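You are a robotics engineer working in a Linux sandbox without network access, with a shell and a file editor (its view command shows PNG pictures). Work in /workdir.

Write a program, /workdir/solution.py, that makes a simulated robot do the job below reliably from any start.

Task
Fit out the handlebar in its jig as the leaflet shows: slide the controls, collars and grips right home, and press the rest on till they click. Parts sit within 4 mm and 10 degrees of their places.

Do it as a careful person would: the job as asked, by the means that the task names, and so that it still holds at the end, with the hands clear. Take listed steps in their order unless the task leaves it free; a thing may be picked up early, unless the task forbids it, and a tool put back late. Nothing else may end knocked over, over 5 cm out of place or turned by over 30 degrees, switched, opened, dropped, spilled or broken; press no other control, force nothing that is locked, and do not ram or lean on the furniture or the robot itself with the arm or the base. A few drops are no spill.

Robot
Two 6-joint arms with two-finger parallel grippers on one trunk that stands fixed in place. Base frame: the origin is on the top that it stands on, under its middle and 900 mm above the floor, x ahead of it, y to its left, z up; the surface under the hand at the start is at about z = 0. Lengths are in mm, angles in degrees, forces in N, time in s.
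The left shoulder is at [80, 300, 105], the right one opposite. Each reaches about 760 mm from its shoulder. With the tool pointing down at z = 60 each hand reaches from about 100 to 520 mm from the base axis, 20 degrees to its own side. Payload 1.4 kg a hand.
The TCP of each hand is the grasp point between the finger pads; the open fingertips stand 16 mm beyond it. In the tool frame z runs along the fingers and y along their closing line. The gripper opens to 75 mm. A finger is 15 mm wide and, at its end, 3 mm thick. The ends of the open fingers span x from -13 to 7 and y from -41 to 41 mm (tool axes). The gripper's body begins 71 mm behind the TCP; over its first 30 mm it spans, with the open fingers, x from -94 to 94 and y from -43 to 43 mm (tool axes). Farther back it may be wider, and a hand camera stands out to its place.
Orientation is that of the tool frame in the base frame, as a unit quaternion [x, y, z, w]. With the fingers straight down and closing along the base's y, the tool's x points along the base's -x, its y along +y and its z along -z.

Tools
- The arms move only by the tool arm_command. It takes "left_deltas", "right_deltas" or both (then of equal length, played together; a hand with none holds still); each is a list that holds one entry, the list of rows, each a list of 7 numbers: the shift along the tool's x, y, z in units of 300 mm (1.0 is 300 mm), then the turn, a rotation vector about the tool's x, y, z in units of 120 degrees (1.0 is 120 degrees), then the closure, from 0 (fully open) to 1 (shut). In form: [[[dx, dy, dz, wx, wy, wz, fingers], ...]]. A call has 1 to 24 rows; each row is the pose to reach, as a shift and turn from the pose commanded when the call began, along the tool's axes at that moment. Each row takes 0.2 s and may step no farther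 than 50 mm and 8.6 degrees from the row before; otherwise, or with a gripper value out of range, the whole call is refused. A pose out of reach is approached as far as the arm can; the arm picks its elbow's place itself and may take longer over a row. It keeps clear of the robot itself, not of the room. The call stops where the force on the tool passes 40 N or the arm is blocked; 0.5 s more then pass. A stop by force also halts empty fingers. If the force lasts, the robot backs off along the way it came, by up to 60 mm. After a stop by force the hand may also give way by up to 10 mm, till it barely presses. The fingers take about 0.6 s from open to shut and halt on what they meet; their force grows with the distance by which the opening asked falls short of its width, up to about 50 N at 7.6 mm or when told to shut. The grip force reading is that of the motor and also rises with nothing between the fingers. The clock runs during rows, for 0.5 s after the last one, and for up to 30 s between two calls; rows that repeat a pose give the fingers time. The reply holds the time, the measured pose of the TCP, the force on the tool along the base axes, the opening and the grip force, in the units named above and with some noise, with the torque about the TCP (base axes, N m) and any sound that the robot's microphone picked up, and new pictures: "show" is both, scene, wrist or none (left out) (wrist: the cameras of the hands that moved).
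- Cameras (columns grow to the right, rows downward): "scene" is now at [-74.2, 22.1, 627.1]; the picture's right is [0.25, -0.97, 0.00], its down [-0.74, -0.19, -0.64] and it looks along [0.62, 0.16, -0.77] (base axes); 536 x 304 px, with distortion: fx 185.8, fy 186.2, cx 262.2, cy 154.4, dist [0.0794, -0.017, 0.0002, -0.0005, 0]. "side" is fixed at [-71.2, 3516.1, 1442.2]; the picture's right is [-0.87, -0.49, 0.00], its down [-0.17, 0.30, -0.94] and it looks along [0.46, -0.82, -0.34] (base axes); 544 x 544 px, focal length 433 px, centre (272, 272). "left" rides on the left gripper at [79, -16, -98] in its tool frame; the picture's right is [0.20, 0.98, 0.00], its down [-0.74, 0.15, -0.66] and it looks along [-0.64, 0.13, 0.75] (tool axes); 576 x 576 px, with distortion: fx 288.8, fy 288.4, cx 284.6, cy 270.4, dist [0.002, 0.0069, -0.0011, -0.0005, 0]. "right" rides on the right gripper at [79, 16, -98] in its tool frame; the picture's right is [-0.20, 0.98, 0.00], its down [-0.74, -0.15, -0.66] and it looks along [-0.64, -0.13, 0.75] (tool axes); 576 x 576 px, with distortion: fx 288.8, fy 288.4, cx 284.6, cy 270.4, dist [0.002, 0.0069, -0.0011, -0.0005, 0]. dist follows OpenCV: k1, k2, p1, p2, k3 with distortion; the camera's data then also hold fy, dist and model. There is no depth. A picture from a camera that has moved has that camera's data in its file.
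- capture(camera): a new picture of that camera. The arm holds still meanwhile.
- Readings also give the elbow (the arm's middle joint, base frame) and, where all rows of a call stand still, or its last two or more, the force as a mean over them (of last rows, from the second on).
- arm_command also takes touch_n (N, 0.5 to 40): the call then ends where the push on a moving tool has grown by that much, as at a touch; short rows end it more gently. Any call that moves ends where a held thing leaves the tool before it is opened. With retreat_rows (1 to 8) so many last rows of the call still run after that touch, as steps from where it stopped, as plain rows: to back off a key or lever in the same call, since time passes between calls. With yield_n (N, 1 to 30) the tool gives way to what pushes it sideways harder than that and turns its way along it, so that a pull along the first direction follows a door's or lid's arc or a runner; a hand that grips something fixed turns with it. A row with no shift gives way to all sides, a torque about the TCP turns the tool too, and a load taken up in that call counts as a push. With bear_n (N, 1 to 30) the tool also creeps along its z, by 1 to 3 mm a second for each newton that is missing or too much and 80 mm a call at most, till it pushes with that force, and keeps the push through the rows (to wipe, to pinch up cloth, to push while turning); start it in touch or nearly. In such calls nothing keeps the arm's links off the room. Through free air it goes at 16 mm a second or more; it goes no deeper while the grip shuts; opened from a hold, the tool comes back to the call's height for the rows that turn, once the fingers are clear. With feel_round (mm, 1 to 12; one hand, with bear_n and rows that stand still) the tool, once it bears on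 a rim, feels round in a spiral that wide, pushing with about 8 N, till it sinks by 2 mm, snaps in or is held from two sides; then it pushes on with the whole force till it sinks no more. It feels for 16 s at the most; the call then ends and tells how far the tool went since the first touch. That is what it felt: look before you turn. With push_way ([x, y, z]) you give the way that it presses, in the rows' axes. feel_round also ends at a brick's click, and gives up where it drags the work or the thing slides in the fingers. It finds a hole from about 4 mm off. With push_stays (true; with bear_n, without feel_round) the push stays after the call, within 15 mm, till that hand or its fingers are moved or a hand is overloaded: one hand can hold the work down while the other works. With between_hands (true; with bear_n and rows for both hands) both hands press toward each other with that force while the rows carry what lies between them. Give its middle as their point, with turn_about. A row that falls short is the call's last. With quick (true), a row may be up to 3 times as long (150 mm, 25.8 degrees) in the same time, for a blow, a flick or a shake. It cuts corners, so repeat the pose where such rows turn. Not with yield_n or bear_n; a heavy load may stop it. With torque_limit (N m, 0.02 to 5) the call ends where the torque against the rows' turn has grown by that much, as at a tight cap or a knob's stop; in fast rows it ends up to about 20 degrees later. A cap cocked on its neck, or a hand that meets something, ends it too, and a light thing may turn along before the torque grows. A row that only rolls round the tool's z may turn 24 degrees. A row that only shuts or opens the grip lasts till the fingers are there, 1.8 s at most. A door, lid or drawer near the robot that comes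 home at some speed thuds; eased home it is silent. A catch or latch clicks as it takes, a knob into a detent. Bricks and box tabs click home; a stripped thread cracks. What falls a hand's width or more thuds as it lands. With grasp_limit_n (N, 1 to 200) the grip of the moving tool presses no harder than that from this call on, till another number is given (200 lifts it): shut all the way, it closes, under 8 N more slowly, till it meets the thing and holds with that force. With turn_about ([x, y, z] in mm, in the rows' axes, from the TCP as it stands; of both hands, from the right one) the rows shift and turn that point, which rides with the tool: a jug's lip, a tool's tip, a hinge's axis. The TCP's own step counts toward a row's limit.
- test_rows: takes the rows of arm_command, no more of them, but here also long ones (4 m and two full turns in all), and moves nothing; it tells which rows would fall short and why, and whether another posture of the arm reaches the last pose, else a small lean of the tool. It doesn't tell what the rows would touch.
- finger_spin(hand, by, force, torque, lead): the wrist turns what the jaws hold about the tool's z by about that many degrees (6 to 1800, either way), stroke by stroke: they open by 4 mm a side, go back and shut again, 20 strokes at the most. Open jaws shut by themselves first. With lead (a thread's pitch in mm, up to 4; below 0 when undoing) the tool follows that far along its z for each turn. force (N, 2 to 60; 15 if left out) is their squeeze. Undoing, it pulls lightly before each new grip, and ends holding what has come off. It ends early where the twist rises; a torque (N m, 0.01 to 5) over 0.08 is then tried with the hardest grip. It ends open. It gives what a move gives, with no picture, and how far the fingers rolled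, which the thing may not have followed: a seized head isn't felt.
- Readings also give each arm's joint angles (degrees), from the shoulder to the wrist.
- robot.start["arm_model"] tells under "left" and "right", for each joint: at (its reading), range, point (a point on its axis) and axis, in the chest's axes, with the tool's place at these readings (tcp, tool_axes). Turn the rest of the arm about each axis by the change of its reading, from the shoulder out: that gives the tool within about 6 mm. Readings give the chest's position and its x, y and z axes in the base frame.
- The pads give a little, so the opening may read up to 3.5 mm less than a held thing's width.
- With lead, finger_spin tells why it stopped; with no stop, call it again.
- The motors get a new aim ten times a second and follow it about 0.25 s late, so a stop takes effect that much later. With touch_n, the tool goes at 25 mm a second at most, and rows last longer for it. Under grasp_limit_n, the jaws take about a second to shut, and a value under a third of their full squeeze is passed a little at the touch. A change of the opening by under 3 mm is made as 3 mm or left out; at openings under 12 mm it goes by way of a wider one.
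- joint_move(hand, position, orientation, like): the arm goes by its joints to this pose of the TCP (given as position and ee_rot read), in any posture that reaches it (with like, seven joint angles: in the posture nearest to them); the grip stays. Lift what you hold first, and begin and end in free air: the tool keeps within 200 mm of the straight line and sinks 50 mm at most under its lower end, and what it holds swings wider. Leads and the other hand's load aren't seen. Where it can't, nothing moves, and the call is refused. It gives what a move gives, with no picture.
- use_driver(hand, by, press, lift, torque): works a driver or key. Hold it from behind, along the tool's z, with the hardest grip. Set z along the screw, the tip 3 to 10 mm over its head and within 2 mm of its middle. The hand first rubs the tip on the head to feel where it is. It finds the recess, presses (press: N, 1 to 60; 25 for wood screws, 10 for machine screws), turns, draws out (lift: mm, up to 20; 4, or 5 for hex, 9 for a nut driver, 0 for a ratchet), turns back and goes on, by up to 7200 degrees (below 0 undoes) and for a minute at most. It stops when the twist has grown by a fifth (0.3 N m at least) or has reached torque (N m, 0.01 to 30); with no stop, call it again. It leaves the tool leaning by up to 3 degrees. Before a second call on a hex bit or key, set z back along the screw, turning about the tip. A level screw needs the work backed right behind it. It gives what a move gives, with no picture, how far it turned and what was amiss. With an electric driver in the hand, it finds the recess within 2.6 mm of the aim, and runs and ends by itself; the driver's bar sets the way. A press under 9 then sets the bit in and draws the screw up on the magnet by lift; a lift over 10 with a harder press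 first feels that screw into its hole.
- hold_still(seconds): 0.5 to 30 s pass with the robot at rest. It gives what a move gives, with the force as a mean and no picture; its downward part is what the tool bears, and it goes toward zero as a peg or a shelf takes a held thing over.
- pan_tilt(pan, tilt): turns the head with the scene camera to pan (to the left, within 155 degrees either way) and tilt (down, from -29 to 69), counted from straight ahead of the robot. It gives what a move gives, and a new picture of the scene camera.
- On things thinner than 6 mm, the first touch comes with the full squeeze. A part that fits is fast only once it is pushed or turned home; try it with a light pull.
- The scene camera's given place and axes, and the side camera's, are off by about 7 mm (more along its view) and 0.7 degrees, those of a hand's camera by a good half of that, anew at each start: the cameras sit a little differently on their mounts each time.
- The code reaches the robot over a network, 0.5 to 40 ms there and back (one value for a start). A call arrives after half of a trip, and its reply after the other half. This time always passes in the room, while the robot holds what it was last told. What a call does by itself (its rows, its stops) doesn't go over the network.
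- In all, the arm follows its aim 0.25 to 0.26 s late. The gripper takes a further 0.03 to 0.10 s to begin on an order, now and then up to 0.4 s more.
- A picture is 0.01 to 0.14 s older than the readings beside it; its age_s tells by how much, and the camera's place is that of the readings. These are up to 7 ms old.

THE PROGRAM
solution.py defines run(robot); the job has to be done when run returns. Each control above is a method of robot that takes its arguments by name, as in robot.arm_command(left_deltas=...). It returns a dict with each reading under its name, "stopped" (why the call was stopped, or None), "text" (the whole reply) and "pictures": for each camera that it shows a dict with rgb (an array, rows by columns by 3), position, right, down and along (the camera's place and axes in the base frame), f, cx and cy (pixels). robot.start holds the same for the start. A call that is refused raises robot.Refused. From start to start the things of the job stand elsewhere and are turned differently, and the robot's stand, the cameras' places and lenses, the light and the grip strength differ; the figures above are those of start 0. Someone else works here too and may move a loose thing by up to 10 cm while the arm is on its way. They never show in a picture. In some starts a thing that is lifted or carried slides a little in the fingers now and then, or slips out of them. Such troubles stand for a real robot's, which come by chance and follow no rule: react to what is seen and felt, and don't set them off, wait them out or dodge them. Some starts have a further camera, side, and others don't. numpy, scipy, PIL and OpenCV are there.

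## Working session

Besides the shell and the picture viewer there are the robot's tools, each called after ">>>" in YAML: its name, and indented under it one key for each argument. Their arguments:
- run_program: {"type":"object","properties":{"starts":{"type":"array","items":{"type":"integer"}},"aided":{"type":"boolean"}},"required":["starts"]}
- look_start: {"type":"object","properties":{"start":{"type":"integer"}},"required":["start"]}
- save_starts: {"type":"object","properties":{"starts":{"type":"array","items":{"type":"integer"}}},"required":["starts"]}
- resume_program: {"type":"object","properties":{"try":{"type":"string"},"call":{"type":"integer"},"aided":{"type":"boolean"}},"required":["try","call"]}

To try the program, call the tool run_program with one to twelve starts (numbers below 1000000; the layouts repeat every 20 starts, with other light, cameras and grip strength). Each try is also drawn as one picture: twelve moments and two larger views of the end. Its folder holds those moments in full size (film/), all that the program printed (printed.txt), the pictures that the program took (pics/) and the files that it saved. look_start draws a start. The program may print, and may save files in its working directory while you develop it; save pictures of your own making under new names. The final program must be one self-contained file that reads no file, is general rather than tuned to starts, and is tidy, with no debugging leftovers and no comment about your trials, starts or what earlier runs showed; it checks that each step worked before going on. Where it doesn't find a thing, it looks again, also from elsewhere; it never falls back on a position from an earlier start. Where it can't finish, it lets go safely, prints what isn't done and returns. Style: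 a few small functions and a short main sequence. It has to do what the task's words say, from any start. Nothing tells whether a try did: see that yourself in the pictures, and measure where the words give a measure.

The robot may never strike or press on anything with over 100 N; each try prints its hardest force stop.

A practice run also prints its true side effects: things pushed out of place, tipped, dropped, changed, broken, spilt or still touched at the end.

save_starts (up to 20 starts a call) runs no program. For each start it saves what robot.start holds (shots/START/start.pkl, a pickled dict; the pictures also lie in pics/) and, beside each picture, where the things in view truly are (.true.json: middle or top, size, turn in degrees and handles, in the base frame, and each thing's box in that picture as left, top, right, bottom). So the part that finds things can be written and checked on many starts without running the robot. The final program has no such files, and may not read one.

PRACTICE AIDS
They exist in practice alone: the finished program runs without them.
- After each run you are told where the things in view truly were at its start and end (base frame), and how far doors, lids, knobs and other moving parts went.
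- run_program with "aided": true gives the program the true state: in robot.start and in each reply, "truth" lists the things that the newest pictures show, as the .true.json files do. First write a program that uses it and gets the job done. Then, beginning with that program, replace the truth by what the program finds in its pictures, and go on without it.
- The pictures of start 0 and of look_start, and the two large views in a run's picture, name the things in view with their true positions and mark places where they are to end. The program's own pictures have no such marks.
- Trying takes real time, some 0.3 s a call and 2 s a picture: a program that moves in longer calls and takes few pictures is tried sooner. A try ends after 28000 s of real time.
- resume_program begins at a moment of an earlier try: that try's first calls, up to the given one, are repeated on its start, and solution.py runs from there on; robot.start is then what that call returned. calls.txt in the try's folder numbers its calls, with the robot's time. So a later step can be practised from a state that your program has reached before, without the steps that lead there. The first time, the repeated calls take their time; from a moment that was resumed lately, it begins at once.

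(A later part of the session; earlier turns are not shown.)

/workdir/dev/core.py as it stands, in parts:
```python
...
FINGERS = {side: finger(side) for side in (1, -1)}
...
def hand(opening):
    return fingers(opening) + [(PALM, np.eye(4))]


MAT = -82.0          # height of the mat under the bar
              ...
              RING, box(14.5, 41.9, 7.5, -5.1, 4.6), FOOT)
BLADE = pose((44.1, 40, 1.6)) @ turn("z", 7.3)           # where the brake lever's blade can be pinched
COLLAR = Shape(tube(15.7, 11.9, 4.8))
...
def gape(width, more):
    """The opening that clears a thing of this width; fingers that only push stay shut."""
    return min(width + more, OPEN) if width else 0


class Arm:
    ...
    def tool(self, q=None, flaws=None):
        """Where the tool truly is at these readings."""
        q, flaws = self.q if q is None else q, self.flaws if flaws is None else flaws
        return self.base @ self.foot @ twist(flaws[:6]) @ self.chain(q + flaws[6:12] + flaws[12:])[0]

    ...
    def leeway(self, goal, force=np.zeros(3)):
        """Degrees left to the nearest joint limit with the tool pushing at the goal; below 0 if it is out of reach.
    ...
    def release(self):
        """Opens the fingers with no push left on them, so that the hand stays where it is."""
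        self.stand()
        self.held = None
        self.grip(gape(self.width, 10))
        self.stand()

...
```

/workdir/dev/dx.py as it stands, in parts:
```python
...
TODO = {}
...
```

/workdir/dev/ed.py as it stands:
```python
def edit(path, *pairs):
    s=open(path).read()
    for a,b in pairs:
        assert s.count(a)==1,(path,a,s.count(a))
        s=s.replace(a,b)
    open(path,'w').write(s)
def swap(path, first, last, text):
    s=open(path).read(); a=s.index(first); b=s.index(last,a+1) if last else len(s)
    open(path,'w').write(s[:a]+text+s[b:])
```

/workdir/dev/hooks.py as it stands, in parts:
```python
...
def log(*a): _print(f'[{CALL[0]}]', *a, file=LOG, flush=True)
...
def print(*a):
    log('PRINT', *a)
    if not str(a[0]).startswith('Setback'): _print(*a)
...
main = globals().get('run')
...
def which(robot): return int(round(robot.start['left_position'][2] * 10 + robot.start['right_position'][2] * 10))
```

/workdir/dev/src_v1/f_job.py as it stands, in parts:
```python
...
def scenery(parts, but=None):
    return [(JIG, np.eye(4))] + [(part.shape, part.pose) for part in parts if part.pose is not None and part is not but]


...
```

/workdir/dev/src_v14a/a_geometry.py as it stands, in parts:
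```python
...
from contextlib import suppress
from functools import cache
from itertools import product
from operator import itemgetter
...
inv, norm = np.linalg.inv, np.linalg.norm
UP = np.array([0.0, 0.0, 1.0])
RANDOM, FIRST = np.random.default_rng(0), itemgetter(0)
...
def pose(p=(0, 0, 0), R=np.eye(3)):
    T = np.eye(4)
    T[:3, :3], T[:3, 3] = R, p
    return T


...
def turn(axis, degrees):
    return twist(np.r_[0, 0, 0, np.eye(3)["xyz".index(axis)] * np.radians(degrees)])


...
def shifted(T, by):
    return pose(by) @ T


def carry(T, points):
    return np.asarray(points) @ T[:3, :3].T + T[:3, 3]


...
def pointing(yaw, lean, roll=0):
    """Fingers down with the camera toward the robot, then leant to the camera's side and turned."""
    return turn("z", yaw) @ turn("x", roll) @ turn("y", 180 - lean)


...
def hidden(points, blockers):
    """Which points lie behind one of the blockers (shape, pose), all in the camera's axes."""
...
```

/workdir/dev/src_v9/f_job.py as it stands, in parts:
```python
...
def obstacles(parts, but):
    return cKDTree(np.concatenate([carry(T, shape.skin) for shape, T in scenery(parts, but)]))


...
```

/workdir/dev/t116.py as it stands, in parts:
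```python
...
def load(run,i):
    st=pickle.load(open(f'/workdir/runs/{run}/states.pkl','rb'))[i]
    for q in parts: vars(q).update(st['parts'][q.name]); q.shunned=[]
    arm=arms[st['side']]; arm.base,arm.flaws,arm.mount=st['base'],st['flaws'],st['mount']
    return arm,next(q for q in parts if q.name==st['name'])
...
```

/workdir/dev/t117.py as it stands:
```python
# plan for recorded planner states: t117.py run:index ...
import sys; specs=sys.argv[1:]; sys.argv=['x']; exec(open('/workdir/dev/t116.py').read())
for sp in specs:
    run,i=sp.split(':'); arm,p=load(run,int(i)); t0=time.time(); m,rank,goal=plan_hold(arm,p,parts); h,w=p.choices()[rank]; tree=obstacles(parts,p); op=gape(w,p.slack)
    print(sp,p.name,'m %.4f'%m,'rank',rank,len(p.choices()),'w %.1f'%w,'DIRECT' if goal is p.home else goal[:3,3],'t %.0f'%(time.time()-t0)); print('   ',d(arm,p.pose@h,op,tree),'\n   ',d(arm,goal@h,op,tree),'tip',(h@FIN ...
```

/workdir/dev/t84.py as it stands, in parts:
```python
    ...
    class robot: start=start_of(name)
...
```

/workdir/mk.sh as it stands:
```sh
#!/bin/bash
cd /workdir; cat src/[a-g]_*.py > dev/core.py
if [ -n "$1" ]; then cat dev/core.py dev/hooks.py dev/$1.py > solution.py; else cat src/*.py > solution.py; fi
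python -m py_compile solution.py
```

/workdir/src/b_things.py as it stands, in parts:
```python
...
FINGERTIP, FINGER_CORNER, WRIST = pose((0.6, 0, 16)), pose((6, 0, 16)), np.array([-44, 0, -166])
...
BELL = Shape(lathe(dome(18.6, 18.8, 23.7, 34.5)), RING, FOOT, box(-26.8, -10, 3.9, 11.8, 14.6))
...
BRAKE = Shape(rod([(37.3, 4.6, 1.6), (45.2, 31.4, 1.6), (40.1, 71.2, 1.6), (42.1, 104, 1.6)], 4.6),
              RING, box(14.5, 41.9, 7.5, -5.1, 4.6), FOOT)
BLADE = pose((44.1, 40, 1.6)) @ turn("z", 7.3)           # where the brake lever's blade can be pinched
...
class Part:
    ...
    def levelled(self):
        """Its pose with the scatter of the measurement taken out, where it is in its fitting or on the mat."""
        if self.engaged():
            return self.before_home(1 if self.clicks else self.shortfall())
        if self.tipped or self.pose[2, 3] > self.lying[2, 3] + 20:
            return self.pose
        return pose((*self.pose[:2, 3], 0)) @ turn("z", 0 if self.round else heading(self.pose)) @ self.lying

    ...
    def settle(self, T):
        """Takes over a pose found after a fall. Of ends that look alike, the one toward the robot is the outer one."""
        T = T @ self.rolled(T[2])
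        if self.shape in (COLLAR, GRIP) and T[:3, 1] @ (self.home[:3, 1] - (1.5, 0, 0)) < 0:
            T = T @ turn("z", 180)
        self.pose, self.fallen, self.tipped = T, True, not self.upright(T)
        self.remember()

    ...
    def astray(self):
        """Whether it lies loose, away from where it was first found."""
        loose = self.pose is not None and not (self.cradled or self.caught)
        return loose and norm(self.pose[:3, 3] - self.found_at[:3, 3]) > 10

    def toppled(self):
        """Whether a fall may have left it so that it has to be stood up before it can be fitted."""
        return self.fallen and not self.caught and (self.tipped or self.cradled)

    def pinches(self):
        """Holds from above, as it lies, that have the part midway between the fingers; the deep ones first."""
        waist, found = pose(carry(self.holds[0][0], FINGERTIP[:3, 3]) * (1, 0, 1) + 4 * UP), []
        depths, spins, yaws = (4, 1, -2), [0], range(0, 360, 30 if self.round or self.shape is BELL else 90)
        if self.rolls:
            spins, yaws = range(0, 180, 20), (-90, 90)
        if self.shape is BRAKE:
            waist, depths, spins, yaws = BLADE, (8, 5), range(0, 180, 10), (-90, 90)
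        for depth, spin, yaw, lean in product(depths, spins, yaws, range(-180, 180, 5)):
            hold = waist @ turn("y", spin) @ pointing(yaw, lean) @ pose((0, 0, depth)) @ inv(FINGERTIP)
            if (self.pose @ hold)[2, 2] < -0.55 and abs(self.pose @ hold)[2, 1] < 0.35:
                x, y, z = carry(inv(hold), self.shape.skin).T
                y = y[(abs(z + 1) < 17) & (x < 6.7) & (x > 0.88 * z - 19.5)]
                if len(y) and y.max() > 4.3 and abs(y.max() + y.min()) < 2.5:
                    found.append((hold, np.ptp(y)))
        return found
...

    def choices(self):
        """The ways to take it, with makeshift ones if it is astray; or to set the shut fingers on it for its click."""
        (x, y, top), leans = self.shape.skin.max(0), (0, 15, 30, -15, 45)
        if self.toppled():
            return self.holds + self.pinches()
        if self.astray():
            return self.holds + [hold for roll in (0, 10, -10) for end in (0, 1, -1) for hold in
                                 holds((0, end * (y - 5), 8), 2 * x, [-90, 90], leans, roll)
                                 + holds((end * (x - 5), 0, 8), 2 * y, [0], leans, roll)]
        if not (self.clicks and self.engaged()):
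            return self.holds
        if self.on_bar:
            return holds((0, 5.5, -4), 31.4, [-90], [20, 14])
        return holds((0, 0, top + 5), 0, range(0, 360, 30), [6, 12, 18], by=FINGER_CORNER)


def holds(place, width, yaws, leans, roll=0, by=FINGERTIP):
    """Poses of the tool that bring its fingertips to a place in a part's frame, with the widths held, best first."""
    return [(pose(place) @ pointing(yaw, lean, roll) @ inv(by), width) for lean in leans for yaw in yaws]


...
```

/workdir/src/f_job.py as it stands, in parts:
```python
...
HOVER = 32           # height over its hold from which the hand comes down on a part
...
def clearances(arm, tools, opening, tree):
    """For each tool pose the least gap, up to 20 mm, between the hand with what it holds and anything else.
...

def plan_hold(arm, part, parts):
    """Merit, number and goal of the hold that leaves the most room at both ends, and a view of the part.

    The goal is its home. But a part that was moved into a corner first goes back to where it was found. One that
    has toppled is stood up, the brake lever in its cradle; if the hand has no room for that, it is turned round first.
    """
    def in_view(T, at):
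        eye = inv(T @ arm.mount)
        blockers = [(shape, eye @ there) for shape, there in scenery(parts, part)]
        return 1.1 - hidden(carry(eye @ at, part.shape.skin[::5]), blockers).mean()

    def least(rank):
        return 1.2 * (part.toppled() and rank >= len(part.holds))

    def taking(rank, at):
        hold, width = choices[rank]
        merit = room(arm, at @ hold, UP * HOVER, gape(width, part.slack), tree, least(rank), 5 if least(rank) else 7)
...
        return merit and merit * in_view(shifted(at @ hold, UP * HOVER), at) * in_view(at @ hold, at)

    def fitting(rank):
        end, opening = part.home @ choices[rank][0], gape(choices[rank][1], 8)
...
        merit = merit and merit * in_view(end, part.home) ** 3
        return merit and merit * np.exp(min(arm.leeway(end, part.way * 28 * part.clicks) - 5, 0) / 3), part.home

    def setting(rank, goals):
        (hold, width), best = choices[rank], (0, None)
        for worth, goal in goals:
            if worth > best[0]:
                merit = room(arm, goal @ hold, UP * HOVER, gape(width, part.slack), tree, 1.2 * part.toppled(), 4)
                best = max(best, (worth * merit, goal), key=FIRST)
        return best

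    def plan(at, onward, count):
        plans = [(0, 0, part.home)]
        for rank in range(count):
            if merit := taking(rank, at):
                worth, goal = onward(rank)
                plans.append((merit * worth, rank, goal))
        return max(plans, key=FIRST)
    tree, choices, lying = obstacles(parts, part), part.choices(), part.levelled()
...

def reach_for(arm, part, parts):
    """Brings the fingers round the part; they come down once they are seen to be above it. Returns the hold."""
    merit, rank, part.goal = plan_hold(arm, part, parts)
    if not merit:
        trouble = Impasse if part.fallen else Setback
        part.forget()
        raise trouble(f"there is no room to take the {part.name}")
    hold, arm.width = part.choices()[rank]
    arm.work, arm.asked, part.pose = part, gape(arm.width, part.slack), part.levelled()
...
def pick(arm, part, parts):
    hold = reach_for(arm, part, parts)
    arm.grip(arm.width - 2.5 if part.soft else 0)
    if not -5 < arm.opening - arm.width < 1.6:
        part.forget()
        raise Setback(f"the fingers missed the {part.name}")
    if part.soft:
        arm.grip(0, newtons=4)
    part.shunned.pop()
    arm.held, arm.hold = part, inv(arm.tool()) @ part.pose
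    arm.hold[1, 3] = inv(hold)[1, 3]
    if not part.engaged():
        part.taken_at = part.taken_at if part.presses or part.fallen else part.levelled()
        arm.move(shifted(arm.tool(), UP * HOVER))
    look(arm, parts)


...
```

```bash
cd /workdir; cp -r src dev/src_v14b; diff dev/src_v13/f_job.py src/f_job.py; diff dev/src_v13/g_main.py src/g_main.py
```

```text
101,102c101
<             if part.pose is not None and part.found_at is None:
<                 part.found_at = part.levelled()
---
>             part.remember()
106a106,138
> def circle(arm, place, parts):
>     """Close views of a place on the mat, from as many sides as the hand can get to."""
>     views, tree = [], obstacles(parts, None)
>     for yaw in range(-100, 101, 50):
>         for height, aside, lean in product((85, 115, 145), (20, 60, -20), (15, 30, 0)):
>             T = pose((*place, MAT + height)) @ turn("z", yaw) @ pose((-aside, 0, 0)) @ pointing(0, lean)
>             if clearances(arm, [T], OPEN, tree)[0] > 12 and arm.leeway(T) > 4:
>                 with suppress(Setback):
>                     travel(arm, T, parts)
>                     views.append(look(arm, parts))
>                 break
>     park([arm], parts)
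>     return views
> 
> 
> def search(arms, part, parts):
>     """Looks from close by for a part that may have fallen: where it was lost, then wherever its colours show."""
>     place, tours, seen = part.lost_at, [], []
>     likely = 1 / (1 + (norm(FIELD - (0 if place is None else place), axis=2) / 200) ** 4)
>     for _ in range(5):
>         if place is None:
>             tours = tours or [view for arm in arms for view in tour(arm, parts, 0, 0)]
>             place = carry(likeliest(part, tours + seen, likely, parts)[0][1], part.middle)[:2]
>         views = circle(max(arms, key=lambda arm: arm.outward * place[1]), place, parts)
>         seen += views
>         if not (views and find_fallen(part, views, place, parts)):
>             place, likely = None, likely * (norm(FIELD - place, axis=2) > 45)
>         elif norm(carry(part.pose, part.middle)[:2] - place) > 55:
>             place = carry(part.pose, part.middle)[:2]
>         else:
>             return
> 
> 
108a141,156
> def room(arm, T, away, opening, tree, least, enough):
>     """From 0 to 1, how much room the hand and the joints have at T and a way off it."""
>     gap = clearances(arm, [T, shifted(T, away)], opening, tree).min() if T[2, 2] < -0.5 else 0
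>     if gap > least:
>         gap = min(gap, np.interp(min(arm.leeway(T), arm.leeway(shifted(T, away))), (-2, 3, 22), (0, 1, 20)))
>     return np.clip((gap - least) / (enough - least), 0, 1) ** 2
> 
> 
> def open_mat(arm, part, lying, tree):
>     """Free poses between the bar and the leaflet for a part that lies like this."""
>     lying = shifted(lying, -carry(lying, part.middle) * (1, 1, 0))
>     places = product((70, 85, 100), (105, 140, 175), range(0, 360, 45))
>     poses = [pose((x, y * arm.outward, 0)) @ turn("z", yaw) @ lying for x, y, yaw in places]
>     return [T for T in poses if tree.query(carry(T, part.shape.skin))[0].min() > 5]
> 
> 
112c160,161
<     The goal is its home; but a part that was moved into a corner first goes back to where it was found.
---
>     The goal is its home. But a part that was moved into a corner first goes back to where it was found. One that
>     has toppled is stood up, the brake lever in its cradle; if the hand has no room for that, it is turned round first.
114,119d162
<     def room(T, away, opening, enough):
<         gap = np.interp(min(arm.leeway(T), arm.leeway(shifted(T, away))), (-2, 3, 22), (0, 1, 20))
<         if gap > 0:
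<             gap = min(gap, clearances(arm, [T, shifted(T, away)], opening, tree).min())
<         return np.clip(gap / enough, 0, 1) ** 2
< 
124,138c167,212
<     tree, plans, lying = obstacles(parts, part), [(0, 0, part.home)], part.levelled()
<     for rank, (hold, width) in enumerate(choices := part.choices()):
<         start, end, opening = lying @ hold, part.home @ hold, gape(width, part.slack)
<         liking = np.exp(-rank / len(choices) / 2 - 2 * part.shunned.count((arm, rank)))
<         merit = liking * room(start, UP * HOVER, opening, 7)
<         merit = merit and merit * in_view(shifted(start, UP * HOVER), lying) * in_view(start, lying)
<         if merit and part.due and (part.caught or rank < len(part.holds)):
<             fitting = room(end, -part.way * (part.entry + 15), gape(width, 8), 5) * in_view(end, part.home) ** 3
<             strain = min(arm.leeway(end, part.way * 28 * part.clicks) - 5, 0) / 3
<             plans.append((merit * fitting * np.exp(strain), rank, part.home))
<         if merit and (part.astray() or not part.due):
<             for yaw in (0, 45, -45, 90, -90):
<                 goal = part.found_at @ turn("z", yaw)
<                 plans.append((merit * room(goal @ hold, UP * HOVER, opening, 4) / (5 + abs(yaw) / 3), rank, goal))
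<     return max(plans, key=lambda plan: plan[0])
---
> 
>     def least(rank):
>         return 1.2 * (part.toppled() and rank >= len(part.holds))
> 
>     def taking(rank, at):
>         hold, width = choices[rank]
>         merit = room(arm, at @ hold, UP * HOVER, gape(width, part.slack), tree, least(rank), 5 if least(rank) else 7)
>         merit *= np.exp(-rank / len(choices) / 2 - 2 * least(rank) - 2 * part.shunned.count((arm, rank)))
>         return merit and merit * in_view(shifted(at @ hold, UP * HOVER), at) * in_view(at @ hold, at)
> 
>     def fitting(rank):
>         end, opening = part.home @ choices[rank][0], gape(choices[rank][1], 8)
>         merit = room(arm, end, -part.way * (part.entry + 15), opening, tree, least(rank), 5)
>         merit = merit and merit * in_view(end, part.home) ** 3
>         return merit and merit * np.exp(min(arm.leeway(end, part.way * 28 * part.clicks) - 5, 0) / 3), part.home
> 
>     def setting(rank, goals):
>         (hold, width), best = choices[rank], (0, None)
>         for worth, goal in goals:
>             if worth > best[0]:
>                 merit = room(arm, goal @ hold, UP * HOVER, gape(width, part.slack), tree, 1.2 * part.toppled(), 4)
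>                 best = max(best, (worth * merit, goal), key=FIRST)
>         return best
> 
>     def plan(at, onward, count):
>         plans = [(0, 0, part.home)]
>         for rank in range(count):
>             if merit := taking(rank, at):
>                 worth, goal = onward(rank)
>                 plans.append((merit * worth, rank, goal))
>         return max(plans, key=FIRST)
>     tree, choices, lying = obstacles(parts, part), part.choices(), part.levelled()
>     plans = [plan(lying, fitting, part.due * len(part.holds if part.astray() and not part.toppled() else choices))]
>     if part.toppled() and part.shape is not BRAKE:
>         worth, best = max((fitting(rank)[0], rank) for rank in range(len(part.holds)))
>         stands = [(worth * taking(best, T) / 5, T) for T in open_mat(arm, part, part.lying, tree)]
>         standing = cache(lambda rank: setting(rank, [(w, part.stood(T, choices[rank][0])) for w, T in stands]))
>         plans.append(plan(lying, standing, len(choices)))
>         if part.tipped and max(plans, key=FIRST)[0] < worth / 300:
>             cornered = 1e-6 * (carry(lying, part.middle)[0] > 110)
>             turned = [(plan(T, standing, len(choices))[0] / 5 + cornered, T) for T in open_mat(arm, part, lying, tree)]
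>             plans.append(plan(lying, lambda rank: setting(rank, turned), len(choices)))
>     elif part.astray() or not part.due:
>         goals = [(1 / (5 + abs(yaw) / 3), part.found_at @ turn("z", yaw)) for yaw in (0, 45, -45, 90, -90)]
>         plans.append(plan(lying, lambda rank: setting(rank, goals), len(choices)))
>     return max(plans, key=FIRST)
144a219
>         trouble = Impasse if part.fallen else Setback
146c221
<         raise Setback(f"there is no room to take the {part.name}")
---
>         raise trouble(f"there is no room to take the {part.name}")
187c262
<         part.taken_at = part.taken_at if part.presses else part.levelled()
---
>         part.taken_at = part.taken_at if part.presses or part.fallen else part.levelled()
196c271
<     play(pushing(arm, place, -UP, 4), wait=2)
---
>     play(pushing(arm, place, -2.5 * UP, 4, shake=1.2), wait=2)
198a274,275
>     if part.fallen:
>         part.settle(place)
23a24,35
> def look_for(arms, part, parts):
>     """Finds a part again with the hands that are free."""
>     park(arms, parts)
>     free = [arm for arm in arms if not arm.held]
>     if not part.fallen:
>         survey(free, parts)
>     if part.pose is None:
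>         search(free, part, parts)
>     if part.pose is None:
>         raise Impasse(f"the {part.name} could not be found")
> 
> 
31,35c43,45
<             if any(part.pose is None for part in step):
<                 park(arms, parts)
<                 survey([arm for arm in arms if not arm.held], parts)
<             if any(part.pose is None for part in step):
<                 break
---
>             for part in step:
>                 if part.pose is None:
>                     look_for(arms, part, parts)
40a51,52
>         except Impasse:
>             raise
43c55
<     raise Setback(f"the {step[0].name} could not be {'found' if step[0].pose is None else 'fitted'}")
---
>     raise Impasse(f"the {step[0].name} could not be fitted")
```

```bash
cd /workdir && python - <<'EOF'
exec(open('/workdir/dev/ed.py').read())
swap('/workdir/src/f_job.py','def room(arm, T, away','def reach_for','''def plan_hold(arm, part, parts):
    """Merit, number and goal of the hold that leaves the most room at both ends, and a view of the part.

    The goal is its home; but a part that was moved into a corner first goes back to where it was found.
    """
    def room(T, away, opening, enough):
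        gap = np.interp(min(arm.leeway(T), arm.leeway(shifted(T, away))), (-2, 3, 22), (0, 1, 20))
        if gap > 0:
            gap = min(gap, clearances(arm, [T, shifted(T, away)], opening, tree).min())
        return np.clip((gap - 1.2 * (pinch or part.tipped)) / enough, 0, 1) ** 2

    def in_view(T, at):
        eye = inv(T @ arm.mount)
        blockers = [(shape, eye @ there) for shape, there in scenery(parts, part)]
        return 1.1 - hidden(carry(eye @ at, part.shape.skin[::5]), blockers).mean()
    tree, plans, lying = obstacles(parts, part), [(0, 0, part.home)], part.levelled()
    for rank, (hold, width) in enumerate(choices := part.choices()):
        start, end, opening = lying @ hold, part.home @ hold, gape(width, part.slack)
        pinch = part.toppled() and rank >= len(part.holds)
        liking = np.exp(-rank / len(choices) / 2 - 2 * pinch - 2 * part.shunned.count((arm, rank)))
        merit = liking * room(start, UP * HOVER, opening, 7)
        merit = merit and merit * in_view(shifted(start, UP * HOVER), lying) * in_view(start, lying)
        if merit and part.due and (part.caught or pinch or rank < len(part.holds)):
            fitting = room(end, -part.way * (part.entry + 15), gape(width, 8), 5) * in_view(end, part.home) ** 3
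            strain = min(arm.leeway(end, part.way * 28 * part.clicks) - 5, 0) / 3
            plans.append((merit * fitting * np.exp(strain), rank, part.home))
        if merit and (part.astray() or not part.due):
            for yaw in (0, 45, -45, 90, -90):
                goal = part.found_at @ turn("z", yaw)
                plans.append((merit * room(goal @ hold, UP * HOVER, opening, 4) / (5 + abs(yaw) / 3), rank, goal))
    return max(plans, key=FIRST)


''')
edit('/workdir/src/f_job.py',('''-2.5 * UP, 4, shake=1.2), wait=2)
    arm.release()
    part.pose = place
    if part.fallen:
        part.settle(place)
''','''-UP, 4), wait=2)
    arm.release()
    part.pose = place
'''),('''    arm.held, arm.hold = part, inv(arm.tool()) @ part.pose
''','''    arm.held, arm.hold, part.tipped = part, inv(arm.tool()) @ part.pose, False
'''))
swap('/workdir/src/b_things.py','    def toppled(self):','    def choices(self):','''    def toppled(self):
        """Whether a fall may have left it so that its usual holds won't do."""
        return self.fallen and not self.caught and (self.tipped or self.cradled)

    def pinches(self):
        """Holds from above, as it lies, that have the part midway between the fingers; the deep ones first."""
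        waists, found = [pose(carry(self.holds[0][0], FINGERTIP[:3, 3]) * (1, 0, 1))], []
        yaws = range(0, 360, 30 if self.round or self.shape is BELL else 90)
        if self.shape is BRAKE:
            waists, yaws = [BLADE @ turn("y", spin) @ pose(-7 * UP) for spin in range(-40, 41, 10)], [-90]
        for depth, waist, yaw, lean in product((1, -2), waists, yaws, range(-55, 56, 5)):
            hold = waist @ pointing(yaw, lean) @ pose((0, 0, depth)) @ inv(FINGERTIP)
            x, y, z = carry(inv(hold), self.shape.skin).T
            y, (_, roll, height, _) = y[(abs(z + 1) < 17) & (x < 6.7) & (x > 0.88 * z - 19.5)], (self.pose @ hold)[2]
            if height < -0.55 and abs(roll) < 0.35 and len(y) and abs(y.max() + y.min()) < 2.5:
                found.append((hold, np.ptp(y)))
        return found

''')
edit('/workdir/src/a_geometry.py',('from functools import cache\n',''))
EOF
grep -n "cache" src/*.py; ./mk.sh full; export OMP_NUM_THREADS=1 OPENBLAS_NUM_THREADS=1; (timeout 400 python dev/t117.py 039_start148:1 039_start149:1 039_start150:1 040_start152:0 041_start154:0 041_start155:0 039_start149:0 > /tmp/a.txt 2>&1 & timeout 400 python dev/t117.py 039_start148:0 042_start160:6 039_start150:2 041_start156:0 > /tmp/b.txt 2>&1; wait); cat /tmp/a.txt /tmp/b.txt | cut -c1-150
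```

```text
039_start148:1 brake lever m 0.0119 rank 10 52 w 9.1 DIRECT t 1
    yaw -76 lean -2 roll -2 gaps [  3.4  10.6  37.7 100.2] motor 99 lee 26/20 
    yaw -82 lean 20 roll 29 gaps [39.9  2.8 33.7 34.8] motor 99 lee 32/30 tip [48.1 40.2 -5.3]
039_start149:1 brake lever m 0.1142 rank 10 72 w 9.1 DIRECT t 2
    yaw -81 lean 0 roll -1 gaps [  9.8  11.2  35.7 101.4] motor 99 lee 27/24 
    yaw -82 lean 20 roll 29 gaps [37.6  2.8 32.8 41.6] motor 99 lee 32/30 tip [48.1 40.2 -5.3]
039_start150:1 brake lever m 0.0642 rank 10 72 w 9.1 DIRECT t 2
    yaw -79 lean -1 roll -1 gaps [  6.4  10.9  34.  109. ] motor 99 lee 27/25 
    yaw -82 lean 20 roll 29 gaps [37.6  2.8 32.8 43.1] motor 99 lee 32/30 tip [48.1 40.2 -5.3]
040_start152:0 brake lever m 0.0005 rank 35 52 w 9.1 DIRECT t 1
    yaw -74 lean -5 roll -4 gaps [  1.7   4.1  30.3 116.2] motor 99 lee 22/15 
    yaw -82 lean 20 roll 29 gaps [38.7  3.9 35.8 49.8] motor 99 lee 32/30 tip [46.6 41.  -2.8]
041_start154:0 bell m 0.0974 rank 210 478 w 37.1 DIRECT t 4
    yaw -59 lean 28 roll 1 gaps [ 7.7 31.  12.9 33.8] motor 35 lee 26/24 
    yaw -59 lean 45 roll 0 gaps [14.8 15.  59.7 72.7] motor 99 lee 32/30 tip [ 0.4 -0.6 18.3]
041_start155:0 bell m 0.1660 rank 0 529 w 37.2 DIRECT t 6
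    yaw -89 lean 15 roll 0 gaps [16.  41.4 22.3 75.6] motor 6 lee 21/14 
    yaw -90 lean 15 roll 0 gaps [18.9 20.2 83.9 90.1] motor 99 lee 17/10 tip [ 0.  0. 19.]
039_start149:0 bell m 0.4560 rank 0 529 w 37.2 DIRECT t 6
    yaw -89 lean 14 roll 0 gaps [23.6 44.6 29.9 87.4] motor 16 lee 23/19 
    yaw -90 lean 15 roll 0 gaps [18.9 20.2 83.9 87.9] motor 99 lee 21/14 tip [ 0.  0. 19.]
039_start148:0 bell m 0.0000 rank 0 29 w 37.2 DIRECT t 0
    yaw -121 lean 41 roll -76 gaps [ -99.7  -65.6 -218.2  -98.7] motor -215 lee -61/-65 
    yaw -90 lean 15 roll 0 gaps [18.9 20.2 83.9 82.9] motor 99 lee 18/11 tip [ 0.  0. 19.]
042_start160:6 bell m 0.5580 rank 0 529 w 37.2 DIRECT t 7
    yaw -90 lean 15 roll 0 gaps [17.1 17.7 31.3 85.7] motor 67 lee 26/19 
    yaw -90 lean 15 roll 0 gaps [18.9 20.2 83.9 85.3] motor 99 lee 20/13 tip [ 0.  0. 19.]
039_start150:2 right signal m 0.0000 rank 0 129 w 19.2 DIRECT t 1
    yaw -61 lean 83 roll -73 gaps [-33.    8.6 -37.9 -48.8] motor -5 lee -24/-26 
    yaw -119 lean 9 roll 0 gaps [ 8.3  7.3 64.7 57.1] motor 99 lee -82/-126 tip [ 0.  0. 10.]
041_start156:0 light switch m 0.0000 rank 0 19 w 39.8 DIRECT t 0
    yaw 71 lean 114 roll 0 gaps [ -28.3  -27.8  -75.1 -134.4] motor 22 lee -24/-21 
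    yaw 90 lean 20 roll 2 gaps [17.2  9.1 55.9 50.9] motor 99 lee 21/19 tip [-4.2  0.  -6. ]
```

```bash
cd /workdir && cat > /tmp/t.py <<'EOF'
import sys; sys.argv=['x']; exec(open('/workdir/dev/t116.py').read())
for run,i in (('040_start152',0),('039_start148',1)):
    arm,p=load(run,i); m,rank,goal=plan_hold(arm,p,parts); h,w=p.choices()[rank]; tree=obstacles(parts,p)
    P=carry(p.pose@h@hand(gape(w,16))[0][1],FINGERS[1].skin); dd,ii=tree.query(P); k=dd.argmin(); print(dd[k],'finger pt',P[k],'obst',tree.data[ii[k]],'mat',(P[:,2]-MAT).min(),'found',p.found_at[:3,3],'rod',(p.pose@BLADE)[:3,3])
for B in (pose((44.7,35,1.6))@turn('z',3),pose((42.2,21,1.6))@turn('z',-16.4),pose((41.3,90,1.6))@turn('z',-3.5)):
    BLADE=B
    for run,i in (('040_start152',0),('039_start148',1),('039_start149',1),('039_start150',1)):
        arm,p=load(run,i); print('%.4f'%plan_hold(arm,p,parts)[0],end=' ')
    print()
EOF
export OMP_NUM_THREADS=1 OPENBLAS_NUM_THREADS=1; python /tmp/t.py
```

```text
1.7230338290737564 finger pt [ 95.1 285.1 -61.7] obst [ 93.5 284.5 -61.9] mat 14.763062286614641 found [ 40.2 222.  -56. ] rod [ 85.1 273.7 -61.3]
3.388159427271928 finger pt [ 94.  279.2 -64.8] obst [ 93.  282.4 -64.8] mat 10.895447392490667 found [ 40.  222.4 -56. ] rod [ 82.7 267.6 -62.8]
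0.0112 0.1096 0.1110 0.0916 
0.0000 0.0000 0.0000 0.0000 
0.1086 0.0899 0.0409 0.0662 
```

```bash
cd /workdir && python - <<'EOF'
exec(open('/workdir/dev/ed.py').read())
edit('/workdir/src/b_things.py',('BLADE = pose((44.1, 40, 1.6)) @ turn("z", 7.3)           #','BLADE = pose((44.6, 36, 1.6)) @ turn("z", 5)             #'))
EOF
./mk.sh full; export OMP_NUM_THREADS=1 OPENBLAS_NUM_THREADS=1; (python dev/t117.py 039_start148:1 040_start152:0 > /tmp/a.txt 2>&1 &  python dev/sim.py full 0 2>&1 | grep -E "PLAN|SETB" | cut -c1-110 > /tmp/b.txt; wait); cat /tmp/a.txt /tmp/b.txt; awk 'length>120' src/*.py; python -m pyflakes dev/core.py 2>/dev/null | head
```

```text
039_start148:1 brake lever m 0.0705 rank 32 49 w 9.6 DIRECT t 1
    yaw -77 lean -1 roll -3 gaps [ 7.5 13.4 37.9 99.2] motor 99 lee 25/19 
    yaw -85 lean 20 roll 29 gaps [41.   4.4 35.8 35.4] motor 99 lee 32/30 tip [47.1 36.9 -2.8]
040_start152:0 brake lever m 0.0053 rank 32 49 w 9.6 DIRECT t 2
    yaw -76 lean -3 roll -5 gaps [  2.9   6.6  31.3 110.9] motor 99 lee 22/15 
    yaw -85 lean 20 roll 29 gaps [36.9  4.4 35.8 47.3] motor 99 lee 32/30 tip [47.1 36.9 -2.8]
t41 n24 PLAN light switch right t None lean 20 yaw [90, 90] 39.8 merit 0.03 
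t91 n51 PLAN bell left t None lean 15 yaw [-90, -90] 37.2 merit 0.55 
t136 n78 PLAN throttle right t None lean 38 yaw [90, 90] 51.4 merit 0.66 
t210 n122 PLAN brake lever left t None lean 36 yaw [-90, -90] 58.8 merit 0.00 
t256 n148 PLAN right collar right t None lean 20 yaw [90, 90] 31.4 merit 0.44 
t297 n173 PLAN left collar left t None lean 30 yaw [-90, -90] 31.4 merit 0.06 
t338 n198 PLAN right grip right t None lean 20 yaw [90, 90] 32.6 merit 0.56 
t380 n222 PLAN left grip left t None lean 20 yaw [-90, -90] 32.6 merit 0.56 
t418 n245 PLAN right end cap right t None lean 18 yaw [90, 90] 31.4 merit 1.50 
t444 n259 PLAN left end cap left t None lean 13 yaw [-90, -90] 31.4 merit 1.18 
t508 n296 PLAN display left t None lean 25 yaw [-90, -90] 49.6 merit 1.12 
t560 n323 PLAN cover right t None lean 20 yaw [0, 0] 53.8 merit 0.70 
t610 n349 PLAN key right t None lean 25 yaw [15, 15] 13.6 merit 0.57 
t669 n378 PLAN lamp left t None lean 20 yaw [-90, -90] 32 merit 0.50 
t721 n405 PLAN right signal right t None lean 10 yaw [75, 75] 19.2 merit 1.34 
t778 n433 PLAN left signal left t None lean 30 yaw [-75, -75] 19.2 merit 0.96 
```

```bash
cd /workdir && cp -r src dev/src_v14c; cat dev/dx.py > dev/dw.py && cat >> dev/dw.py <<'EOF'
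def experiment(robot):
    rng = np.random.default_rng(which(robot))
    TODO.update({'brake lever': rng.uniform(15, 120), ['cover', 'display', 'left grip', 'left end cap', 'right grip'][rng.integers(5)]: rng.uniform(15, 60)}); log('TODO', TODO)
    main(robot)
    r = robot.capture(camera='scene')
    for t in r.get('truth') or []:
        if any(k in t['name'] for k in ('brake', 'board', 'jig', 'leaflet')): log('FINAL', t['name'], t['centre'], t['size'], t['yaw'], t['tilt'])
EOF
./mk.sh dw
```

```text
(no output)
```

>>> run_program:
  starts: [161,162,163,164,165]
  aided: true

```text
start 161: the program ran to its end; ended at 1608 s after 721 calls; force stops 0; side effects: none; picture: runs/043_start161/film.png
truly, at the start (base frame, mm): brass bell middle [374.0, 212.0, 42.0], turned -90.0 degrees; hand brake lever middle [309.0, 340.0, 33.0], turned -90.0 degrees; light switch middle [381.0, 102.0, 35.0], turned -90.0 degrees; thumb throttle middle [310.0, -200.0, 33.0], turned -90.0 degrees; grip collar middle [240.0, 308.0, 28.0], turned 162.0 degrees; ribbed grip middle [382.0, 358.0, 28.0], turned 180.0 degrees; grip collar middle [240.0, -204.0, 28.0], turned -5.0 degrees; ribbed grip middle [382.0, -254.0, 28.0], turned -180.0 degrees; bar end cap middle [240.0, 356.0, 28.0], turned 174.0 degrees; bar end cap middle [240.0, -252.0, 28.0], turned 174.0 degrees; speed display middle [378.0, 158.0, 19.0], turned -90.0 degrees; display cover middle [308.0, -276.0, 21.0], turned -90.0 degrees; power key middle [360.0, -174.0, 20.0], turned -90.0 degrees; front lamp middle [379.0, 267.0, 32.0], turned -90.0 degrees; turn signal middle [336.0, -142.0, 24.0], turned -90.0 degrees; turn signal middle [388.0, -142.0, 24.0], turned -90.0 degrees
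truly, at the end (base frame, mm): brass bell middle [247.0, 135.0, 98.0], turned -91.0 degrees; hand brake lever middle [267.0, 202.0, 87.0], turned -89.0 degrees; light switch middle [244.0, 5.0, 90.0], turned -91.0 degrees; thumb throttle middle [239.0, -13.0, 89.0], turned -91.0 degrees; grip collar middle [251.0, 168.0, 93.0], turned -1.0 degrees; ribbed grip middle [252.0, 223.0, 93.0], turned -1.0 degrees; grip collar middle [249.0, -27.0, 93.0], turned -1.0 degrees; ribbed grip middle [248.0, -83.0, 93.0], turned -1.0 degrees; bar end cap middle [252.0, 280.0, 94.0], turned 0.0 degrees; bar end cap middle [247.0, -139.0, 94.0], turned -1.0 degrees; speed display middle [256.0, 70.0, 113.0], turned -91.0 degrees; display cover middle [256.0, 70.0, 115.0], turned -91.0 degrees; power key middle [210.0, 71.0, 114.0], turned -90.0 degrees; front lamp middle [317.0, 69.0, 110.0], turned -92.0 degrees; turn signal middle [317.0, 111.0, 102.0], turned -91.0 degrees; turn signal middle [316.0, 27.0, 102.0], turned -92.0 degrees
All parts are fitted.

start 162: the program ran to its end; ended at 1310 s after 583 calls; force stops 0; side effects: none; picture: runs/043_start162/film.png
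truly, at the start (base frame, mm): brass bell middle [374.0, 212.0, 42.0], turned -90.0 degrees; hand brake lever middle [309.0, 340.0, 33.0], turned -90.0 degrees; light switch middle [381.0, 102.0, 35.0], turned -90.0 degrees; thumb throttle middle [310.0, -200.0, 33.0], turned -90.0 degrees; grip collar middle [240.0, 308.0, 28.0], turned 162.0 degrees; ribbed grip middle [382.0, 358.0, 28.0], turned 180.0 degrees; grip collar middle [240.0, -204.0, 28.0], turned -5.0 degrees; ribbed grip middle [382.0, -254.0, 28.0], turned -180.0 degrees; bar end cap middle [240.0, 356.0, 28.0], turned 174.0 degrees; bar end cap middle [240.0, -252.0, 28.0], turned 174.0 degrees; speed display middle [378.0, 158.0, 19.0], turned -90.0 degrees; display cover middle [308.0, -276.0, 21.0], turned -90.0 degrees; power key middle [360.0, -174.0, 20.0], turned -90.0 degrees; front lamp middle [379.0, 267.0, 32.0], turned -90.0 degrees; turn signal middle [336.0, -142.0, 24.0], turned -90.0 degrees; turn signal middle [388.0, -142.0, 24.0], turned -90.0 degrees
truly, at the end (base frame, mm): brass bell middle [246.0, 135.0, 98.0], turned -90.0 degrees; hand brake lever middle [267.0, 201.0, 86.0], turned -90.0 degrees; light switch middle [246.0, 5.0, 90.0], turned -90.0 degrees; thumb throttle middle [240.0, -13.0, 89.0], turned -90.0 degrees; grip collar middle [250.0, 167.0, 93.0], turned 0.0 degrees; ribbed grip middle [250.0, 222.0, 93.0], turned 1.0 degrees; grip collar middle [251.0, -27.0, 93.0], turned 0.0 degrees; ribbed grip middle [251.0, -82.0, 93.0], turned -180.0 degrees; bar end cap middle [249.0, 280.0, 94.0], turned 178.0 degrees; bar end cap middle [251.0, -139.0, 94.0], turned -10.0 degrees; speed display middle [256.0, 70.0, 113.0], turned -90.0 degrees; display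 cover middle [256.0, 70.0, 115.0], turned -90.0 degrees; power key middle [210.0, 70.0, 114.0], turned -90.0 degrees; front lamp middle [404.0, 266.0, 29.0], turned -91.0 degrees; turn signal middle [336.0, -142.0, 24.0], turned -90.0 degrees; turn signal middle [388.0, -142.0, 24.0], turned -90.0 degrees
Giving up: there is no room to take the lamp.
Not fitted: lamp, right signal, left signal

start 163: the program ran to its end; ended at 431 s after 185 calls; force stops 0; side effects: none; picture: runs/043_start163/film.png
truly, at the start (base frame, mm): brass bell middle [374.0, 212.0, 42.0], turned -90.0 degrees; hand brake lever middle [309.0, 340.0, 33.0], turned -90.0 degrees; light switch middle [381.0, 102.0, 35.0], turned -90.0 degrees; thumb throttle middle [310.0, -200.0, 33.0], turned -90.0 degrees; grip collar middle [240.0, 308.0, 28.0], turned 162.0 degrees; ribbed grip middle [382.0, 358.0, 28.0], turned 180.0 degrees; ribbed grip middle [382.0, -254.0, 28.0], turned -180.0 degrees; bar end cap middle [240.0, 356.0, 28.0], turned 174.0 degrees; speed display middle [378.0, 158.0, 19.0], turned -90.0 degrees; display cover middle [308.0, -276.0, 21.0], turned -90.0 degrees; power key middle [360.0, -174.0, 20.0], turned -90.0 degrees; front lamp middle [379.0, 267.0, 32.0], turned -90.0 degrees; turn signal middle [336.0, -142.0, 24.0], turned -90.0 degrees; turn signal middle [388.0, -142.0, 24.0], turned -90.0 degrees; crimp press sliding table middle [540.0, -360.0, 38.0], slid to 120.0 (shut 0.0, open 120.0); wheel hub bearing middle [320.0, -470.0, 41.0], slid to 0.0 (shut 0.0, open 7.0)
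truly, at the end (base frame, mm): hand brake lever middle [285.0, 344.0, 29.0], turned -60.0 degrees; grip collar middle [240.0, 308.0, 28.0], turned 180.0 degrees; ribbed grip middle [382.0, 358.0, 29.0], turned 180.0 degrees; grip collar middle [240.0, -204.0, 28.0], turned 0.0 degrees; ribbed grip middle [382.0, -254.0, 29.0], turned -180.0 degrees; bar end cap middle [240.0, 356.0, 28.0], turned 179.0 degrees; bar end cap middle [240.0, -252.0, 28.0], turned 2.0 degrees; speed display middle [378.0, 158.0, 19.0], turned -90.0 degrees; display cover middle [308.0, -276.0, 21.0], turned -90.0 degrees; power key middle [360.0, -174.0, 20.0], turned -90.0 degrees; front lamp middle [379.0, 267.0, 32.0], turned -90.0 degrees; turn signal middle [336.0, -142.0, 24.0], turned -90.0 degrees; turn signal middle [388.0, -142.0, 24.0], turned -90.0 degrees; wheel hub bearing middle [320.0, -470.0, 41.0], slid to 0.0 (shut 0.0, open 7.0); wheel hub middle [320.0, -470.0, 19.0], turned 0.0 degrees; wheel hub middle [260.0, -560.0, 19.0], turned 0.0 degrees
truly, parts that move: crimp press sliding table slides from 0 (shut) to 120 (open) mm: 120 at the start, 120 to 120 on the way, 120 at the end; wheel hub bearing slides from 0 (shut) to 7 (open) mm: 0 at the start, 0 to 0 on the way, 0 at the end; pack charger mode dial turns from 0 (shut) to 120 (open) degrees: 0 at the start, 0 to 0 on the way, 0 at the end; programmer pin clamp turns from 0 (shut) to 100 (open) degrees: 100 at the start, 100 to 100 on the way, 100 at the end; service bench left top drawer slides from 0 (shut) to 368 (open) mm: 0 at the start, 0 to 0 on the way, 0 at the end
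Giving up: there is no room to take the brake lever.
Not fitted: brake lever, right collar, left collar, right grip, left grip, right end cap, left end cap, display, cover, key, lamp, right signal, left signal

start 164: the program ran to its end; ended at 557 s after 233 calls; force stops 0; side effects: none; picture: runs/043_start164/film.png
truly, at the start (base frame, mm): brass bell middle [374.0, 212.0, 42.0], turned -90.0 degrees; hand brake lever middle [309.0, 340.0, 33.0], turned -90.0 degrees; light switch middle [381.0, 102.0, 35.0], turned -90.0 degrees; thumb throttle middle [310.0, -200.0, 33.0], turned -90.0 degrees; grip collar middle [240.0, 308.0, 28.0], turned 162.0 degrees; ribbed grip middle [382.0, 358.0, 28.0], turned 180.0 degrees; grip collar middle [240.0, -204.0, 28.0], turned -5.0 degrees; ribbed grip middle [382.0, -254.0, 28.0], turned -180.0 degrees; bar end cap middle [240.0, 356.0, 28.0], turned 174.0 degrees; bar end cap middle [240.0, -252.0, 28.0], turned 174.0 degrees; speed display middle [378.0, 158.0, 19.0], turned -90.0 degrees; display cover middle [308.0, -276.0, 21.0], turned -90.0 degrees; power key middle [360.0, -174.0, 20.0], turned -90.0 degrees; front lamp middle [379.0, 267.0, 32.0], turned -90.0 degrees; turn signal middle [336.0, -142.0, 24.0], turned -90.0 degrees; turn signal middle [388.0, -142.0, 24.0], turned -90.0 degrees
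truly, at the end (base frame, mm): brass bell middle [246.0, 135.0, 98.0], turned -91.0 degrees; hand brake lever middle [328.0, 361.0, 25.0], turned -84.0 degrees; light switch middle [245.0, 5.0, 90.0], turned -90.0 degrees; thumb throttle middle [240.0, -13.0, 89.0], turned -90.0 degrees; grip collar middle [240.0, 308.0, 28.0], turned 180.0 degrees; ribbed grip middle [382.0, 358.0, 29.0], turned 180.0 degrees; grip collar middle [240.0, -204.0, 28.0], turned 0.0 degrees; ribbed grip middle [382.0, -254.0, 29.0], turned -180.0 degrees; bar end cap middle [240.0, 356.0, 28.0], turned 175.0 degrees; bar end cap middle [240.0, -252.0, 28.0], turned 3.0 degrees; speed display middle [370.0, 162.0, 19.0], turned -1.0 degrees; display cover middle [308.0, -276.0, 21.0], turned -90.0 degrees; power key middle [360.0, -174.0, 20.0], turned -90.0 degrees; front lamp middle [379.0, 267.0, 32.0], turned -90.0 degrees; turn signal middle [336.0, -142.0, 24.0], turned -90.0 degrees; turn signal middle [388.0, -142.0, 24.0], turned -90.0 degrees
Giving up: there is no room to take the brake lever.
Not fitted: brake lever, right collar, left collar, right grip, left grip, right end cap, left end cap, display, cover, key, lamp, right signal, left signal

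start 165: the program ran to its end; ended at 455 s after 191 calls; force stops 0; side effects: none; picture: runs/043_start165/film.png
truly, at the start (base frame, mm): brass bell middle [374.0, 212.0, 42.0], turned -90.0 degrees; hand brake lever middle [309.0, 340.0, 33.0], turned -90.0 degrees; light switch middle [381.0, 102.0, 35.0], turned -90.0 degrees; thumb throttle middle [310.0, -200.0, 33.0], turned -90.0 degrees; grip collar middle [240.0, 308.0, 28.0], turned 162.0 degrees; ribbed grip middle [382.0, 358.0, 28.0], turned 180.0 degrees; grip collar middle [240.0, -204.0, 28.0], turned -5.0 degrees; ribbed grip middle [382.0, -254.0, 28.0], turned -180.0 degrees; bar end cap middle [240.0, 356.0, 28.0], turned 174.0 degrees; bar end cap middle [240.0, -252.0, 28.0], turned 174.0 degrees; speed display middle [378.0, 158.0, 19.0], turned -90.0 degrees; display cover middle [308.0, -276.0, 21.0], turned -90.0 degrees; power key middle [360.0, -174.0, 20.0], turned -90.0 degrees; front lamp middle [379.0, 267.0, 32.0], turned -90.0 degrees; turn signal middle [336.0, -142.0, 24.0], turned -90.0 degrees; turn signal middle [388.0, -142.0, 24.0], turned -90.0 degrees
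truly, at the end (base frame, mm): brass bell middle [246.0, 135.0, 98.0], turned -90.0 degrees; hand brake lever middle [288.0, 344.0, 27.0], turned -64.0 degrees; light switch middle [246.0, 5.0, 90.0], turned -90.0 degrees; thumb throttle middle [240.0, -13.0, 89.0], turned -90.0 degrees; grip collar middle [240.0, 308.0, 28.0], turned 180.0 degrees; ribbed grip middle [382.0, 358.0, 29.0], turned 180.0 degrees; grip collar middle [240.0, -204.0, 28.0], turned 0.0 degrees; ribbed grip middle [382.0, -254.0, 29.0], turned -180.0 degrees; bar end cap middle [240.0, 356.0, 28.0], turned 179.0 degrees; bar end cap middle [240.0, -252.0, 28.0], turned 6.0 degrees; speed display middle [378.0, 158.0, 19.0], turned -90.0 degrees; display cover middle [308.0, -276.0, 21.0], turned -90.0 degrees; power key middle [360.0, -174.0, 20.0], turned -90.0 degrees; front lamp middle [379.0, 267.0, 32.0], turned -90.0 degrees; turn signal middle [336.0, -142.0, 24.0], turned -90.0 degrees; turn signal middle [388.0, -142.0, 24.0], turned -90.0 degrees
Giving up: there is no room to take the brake lever.
Not fitted: brake lever, right collar, left collar, right grip, left grip, right end cap, left end cap, display, cover, key, lamp, right signal, left signal
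```

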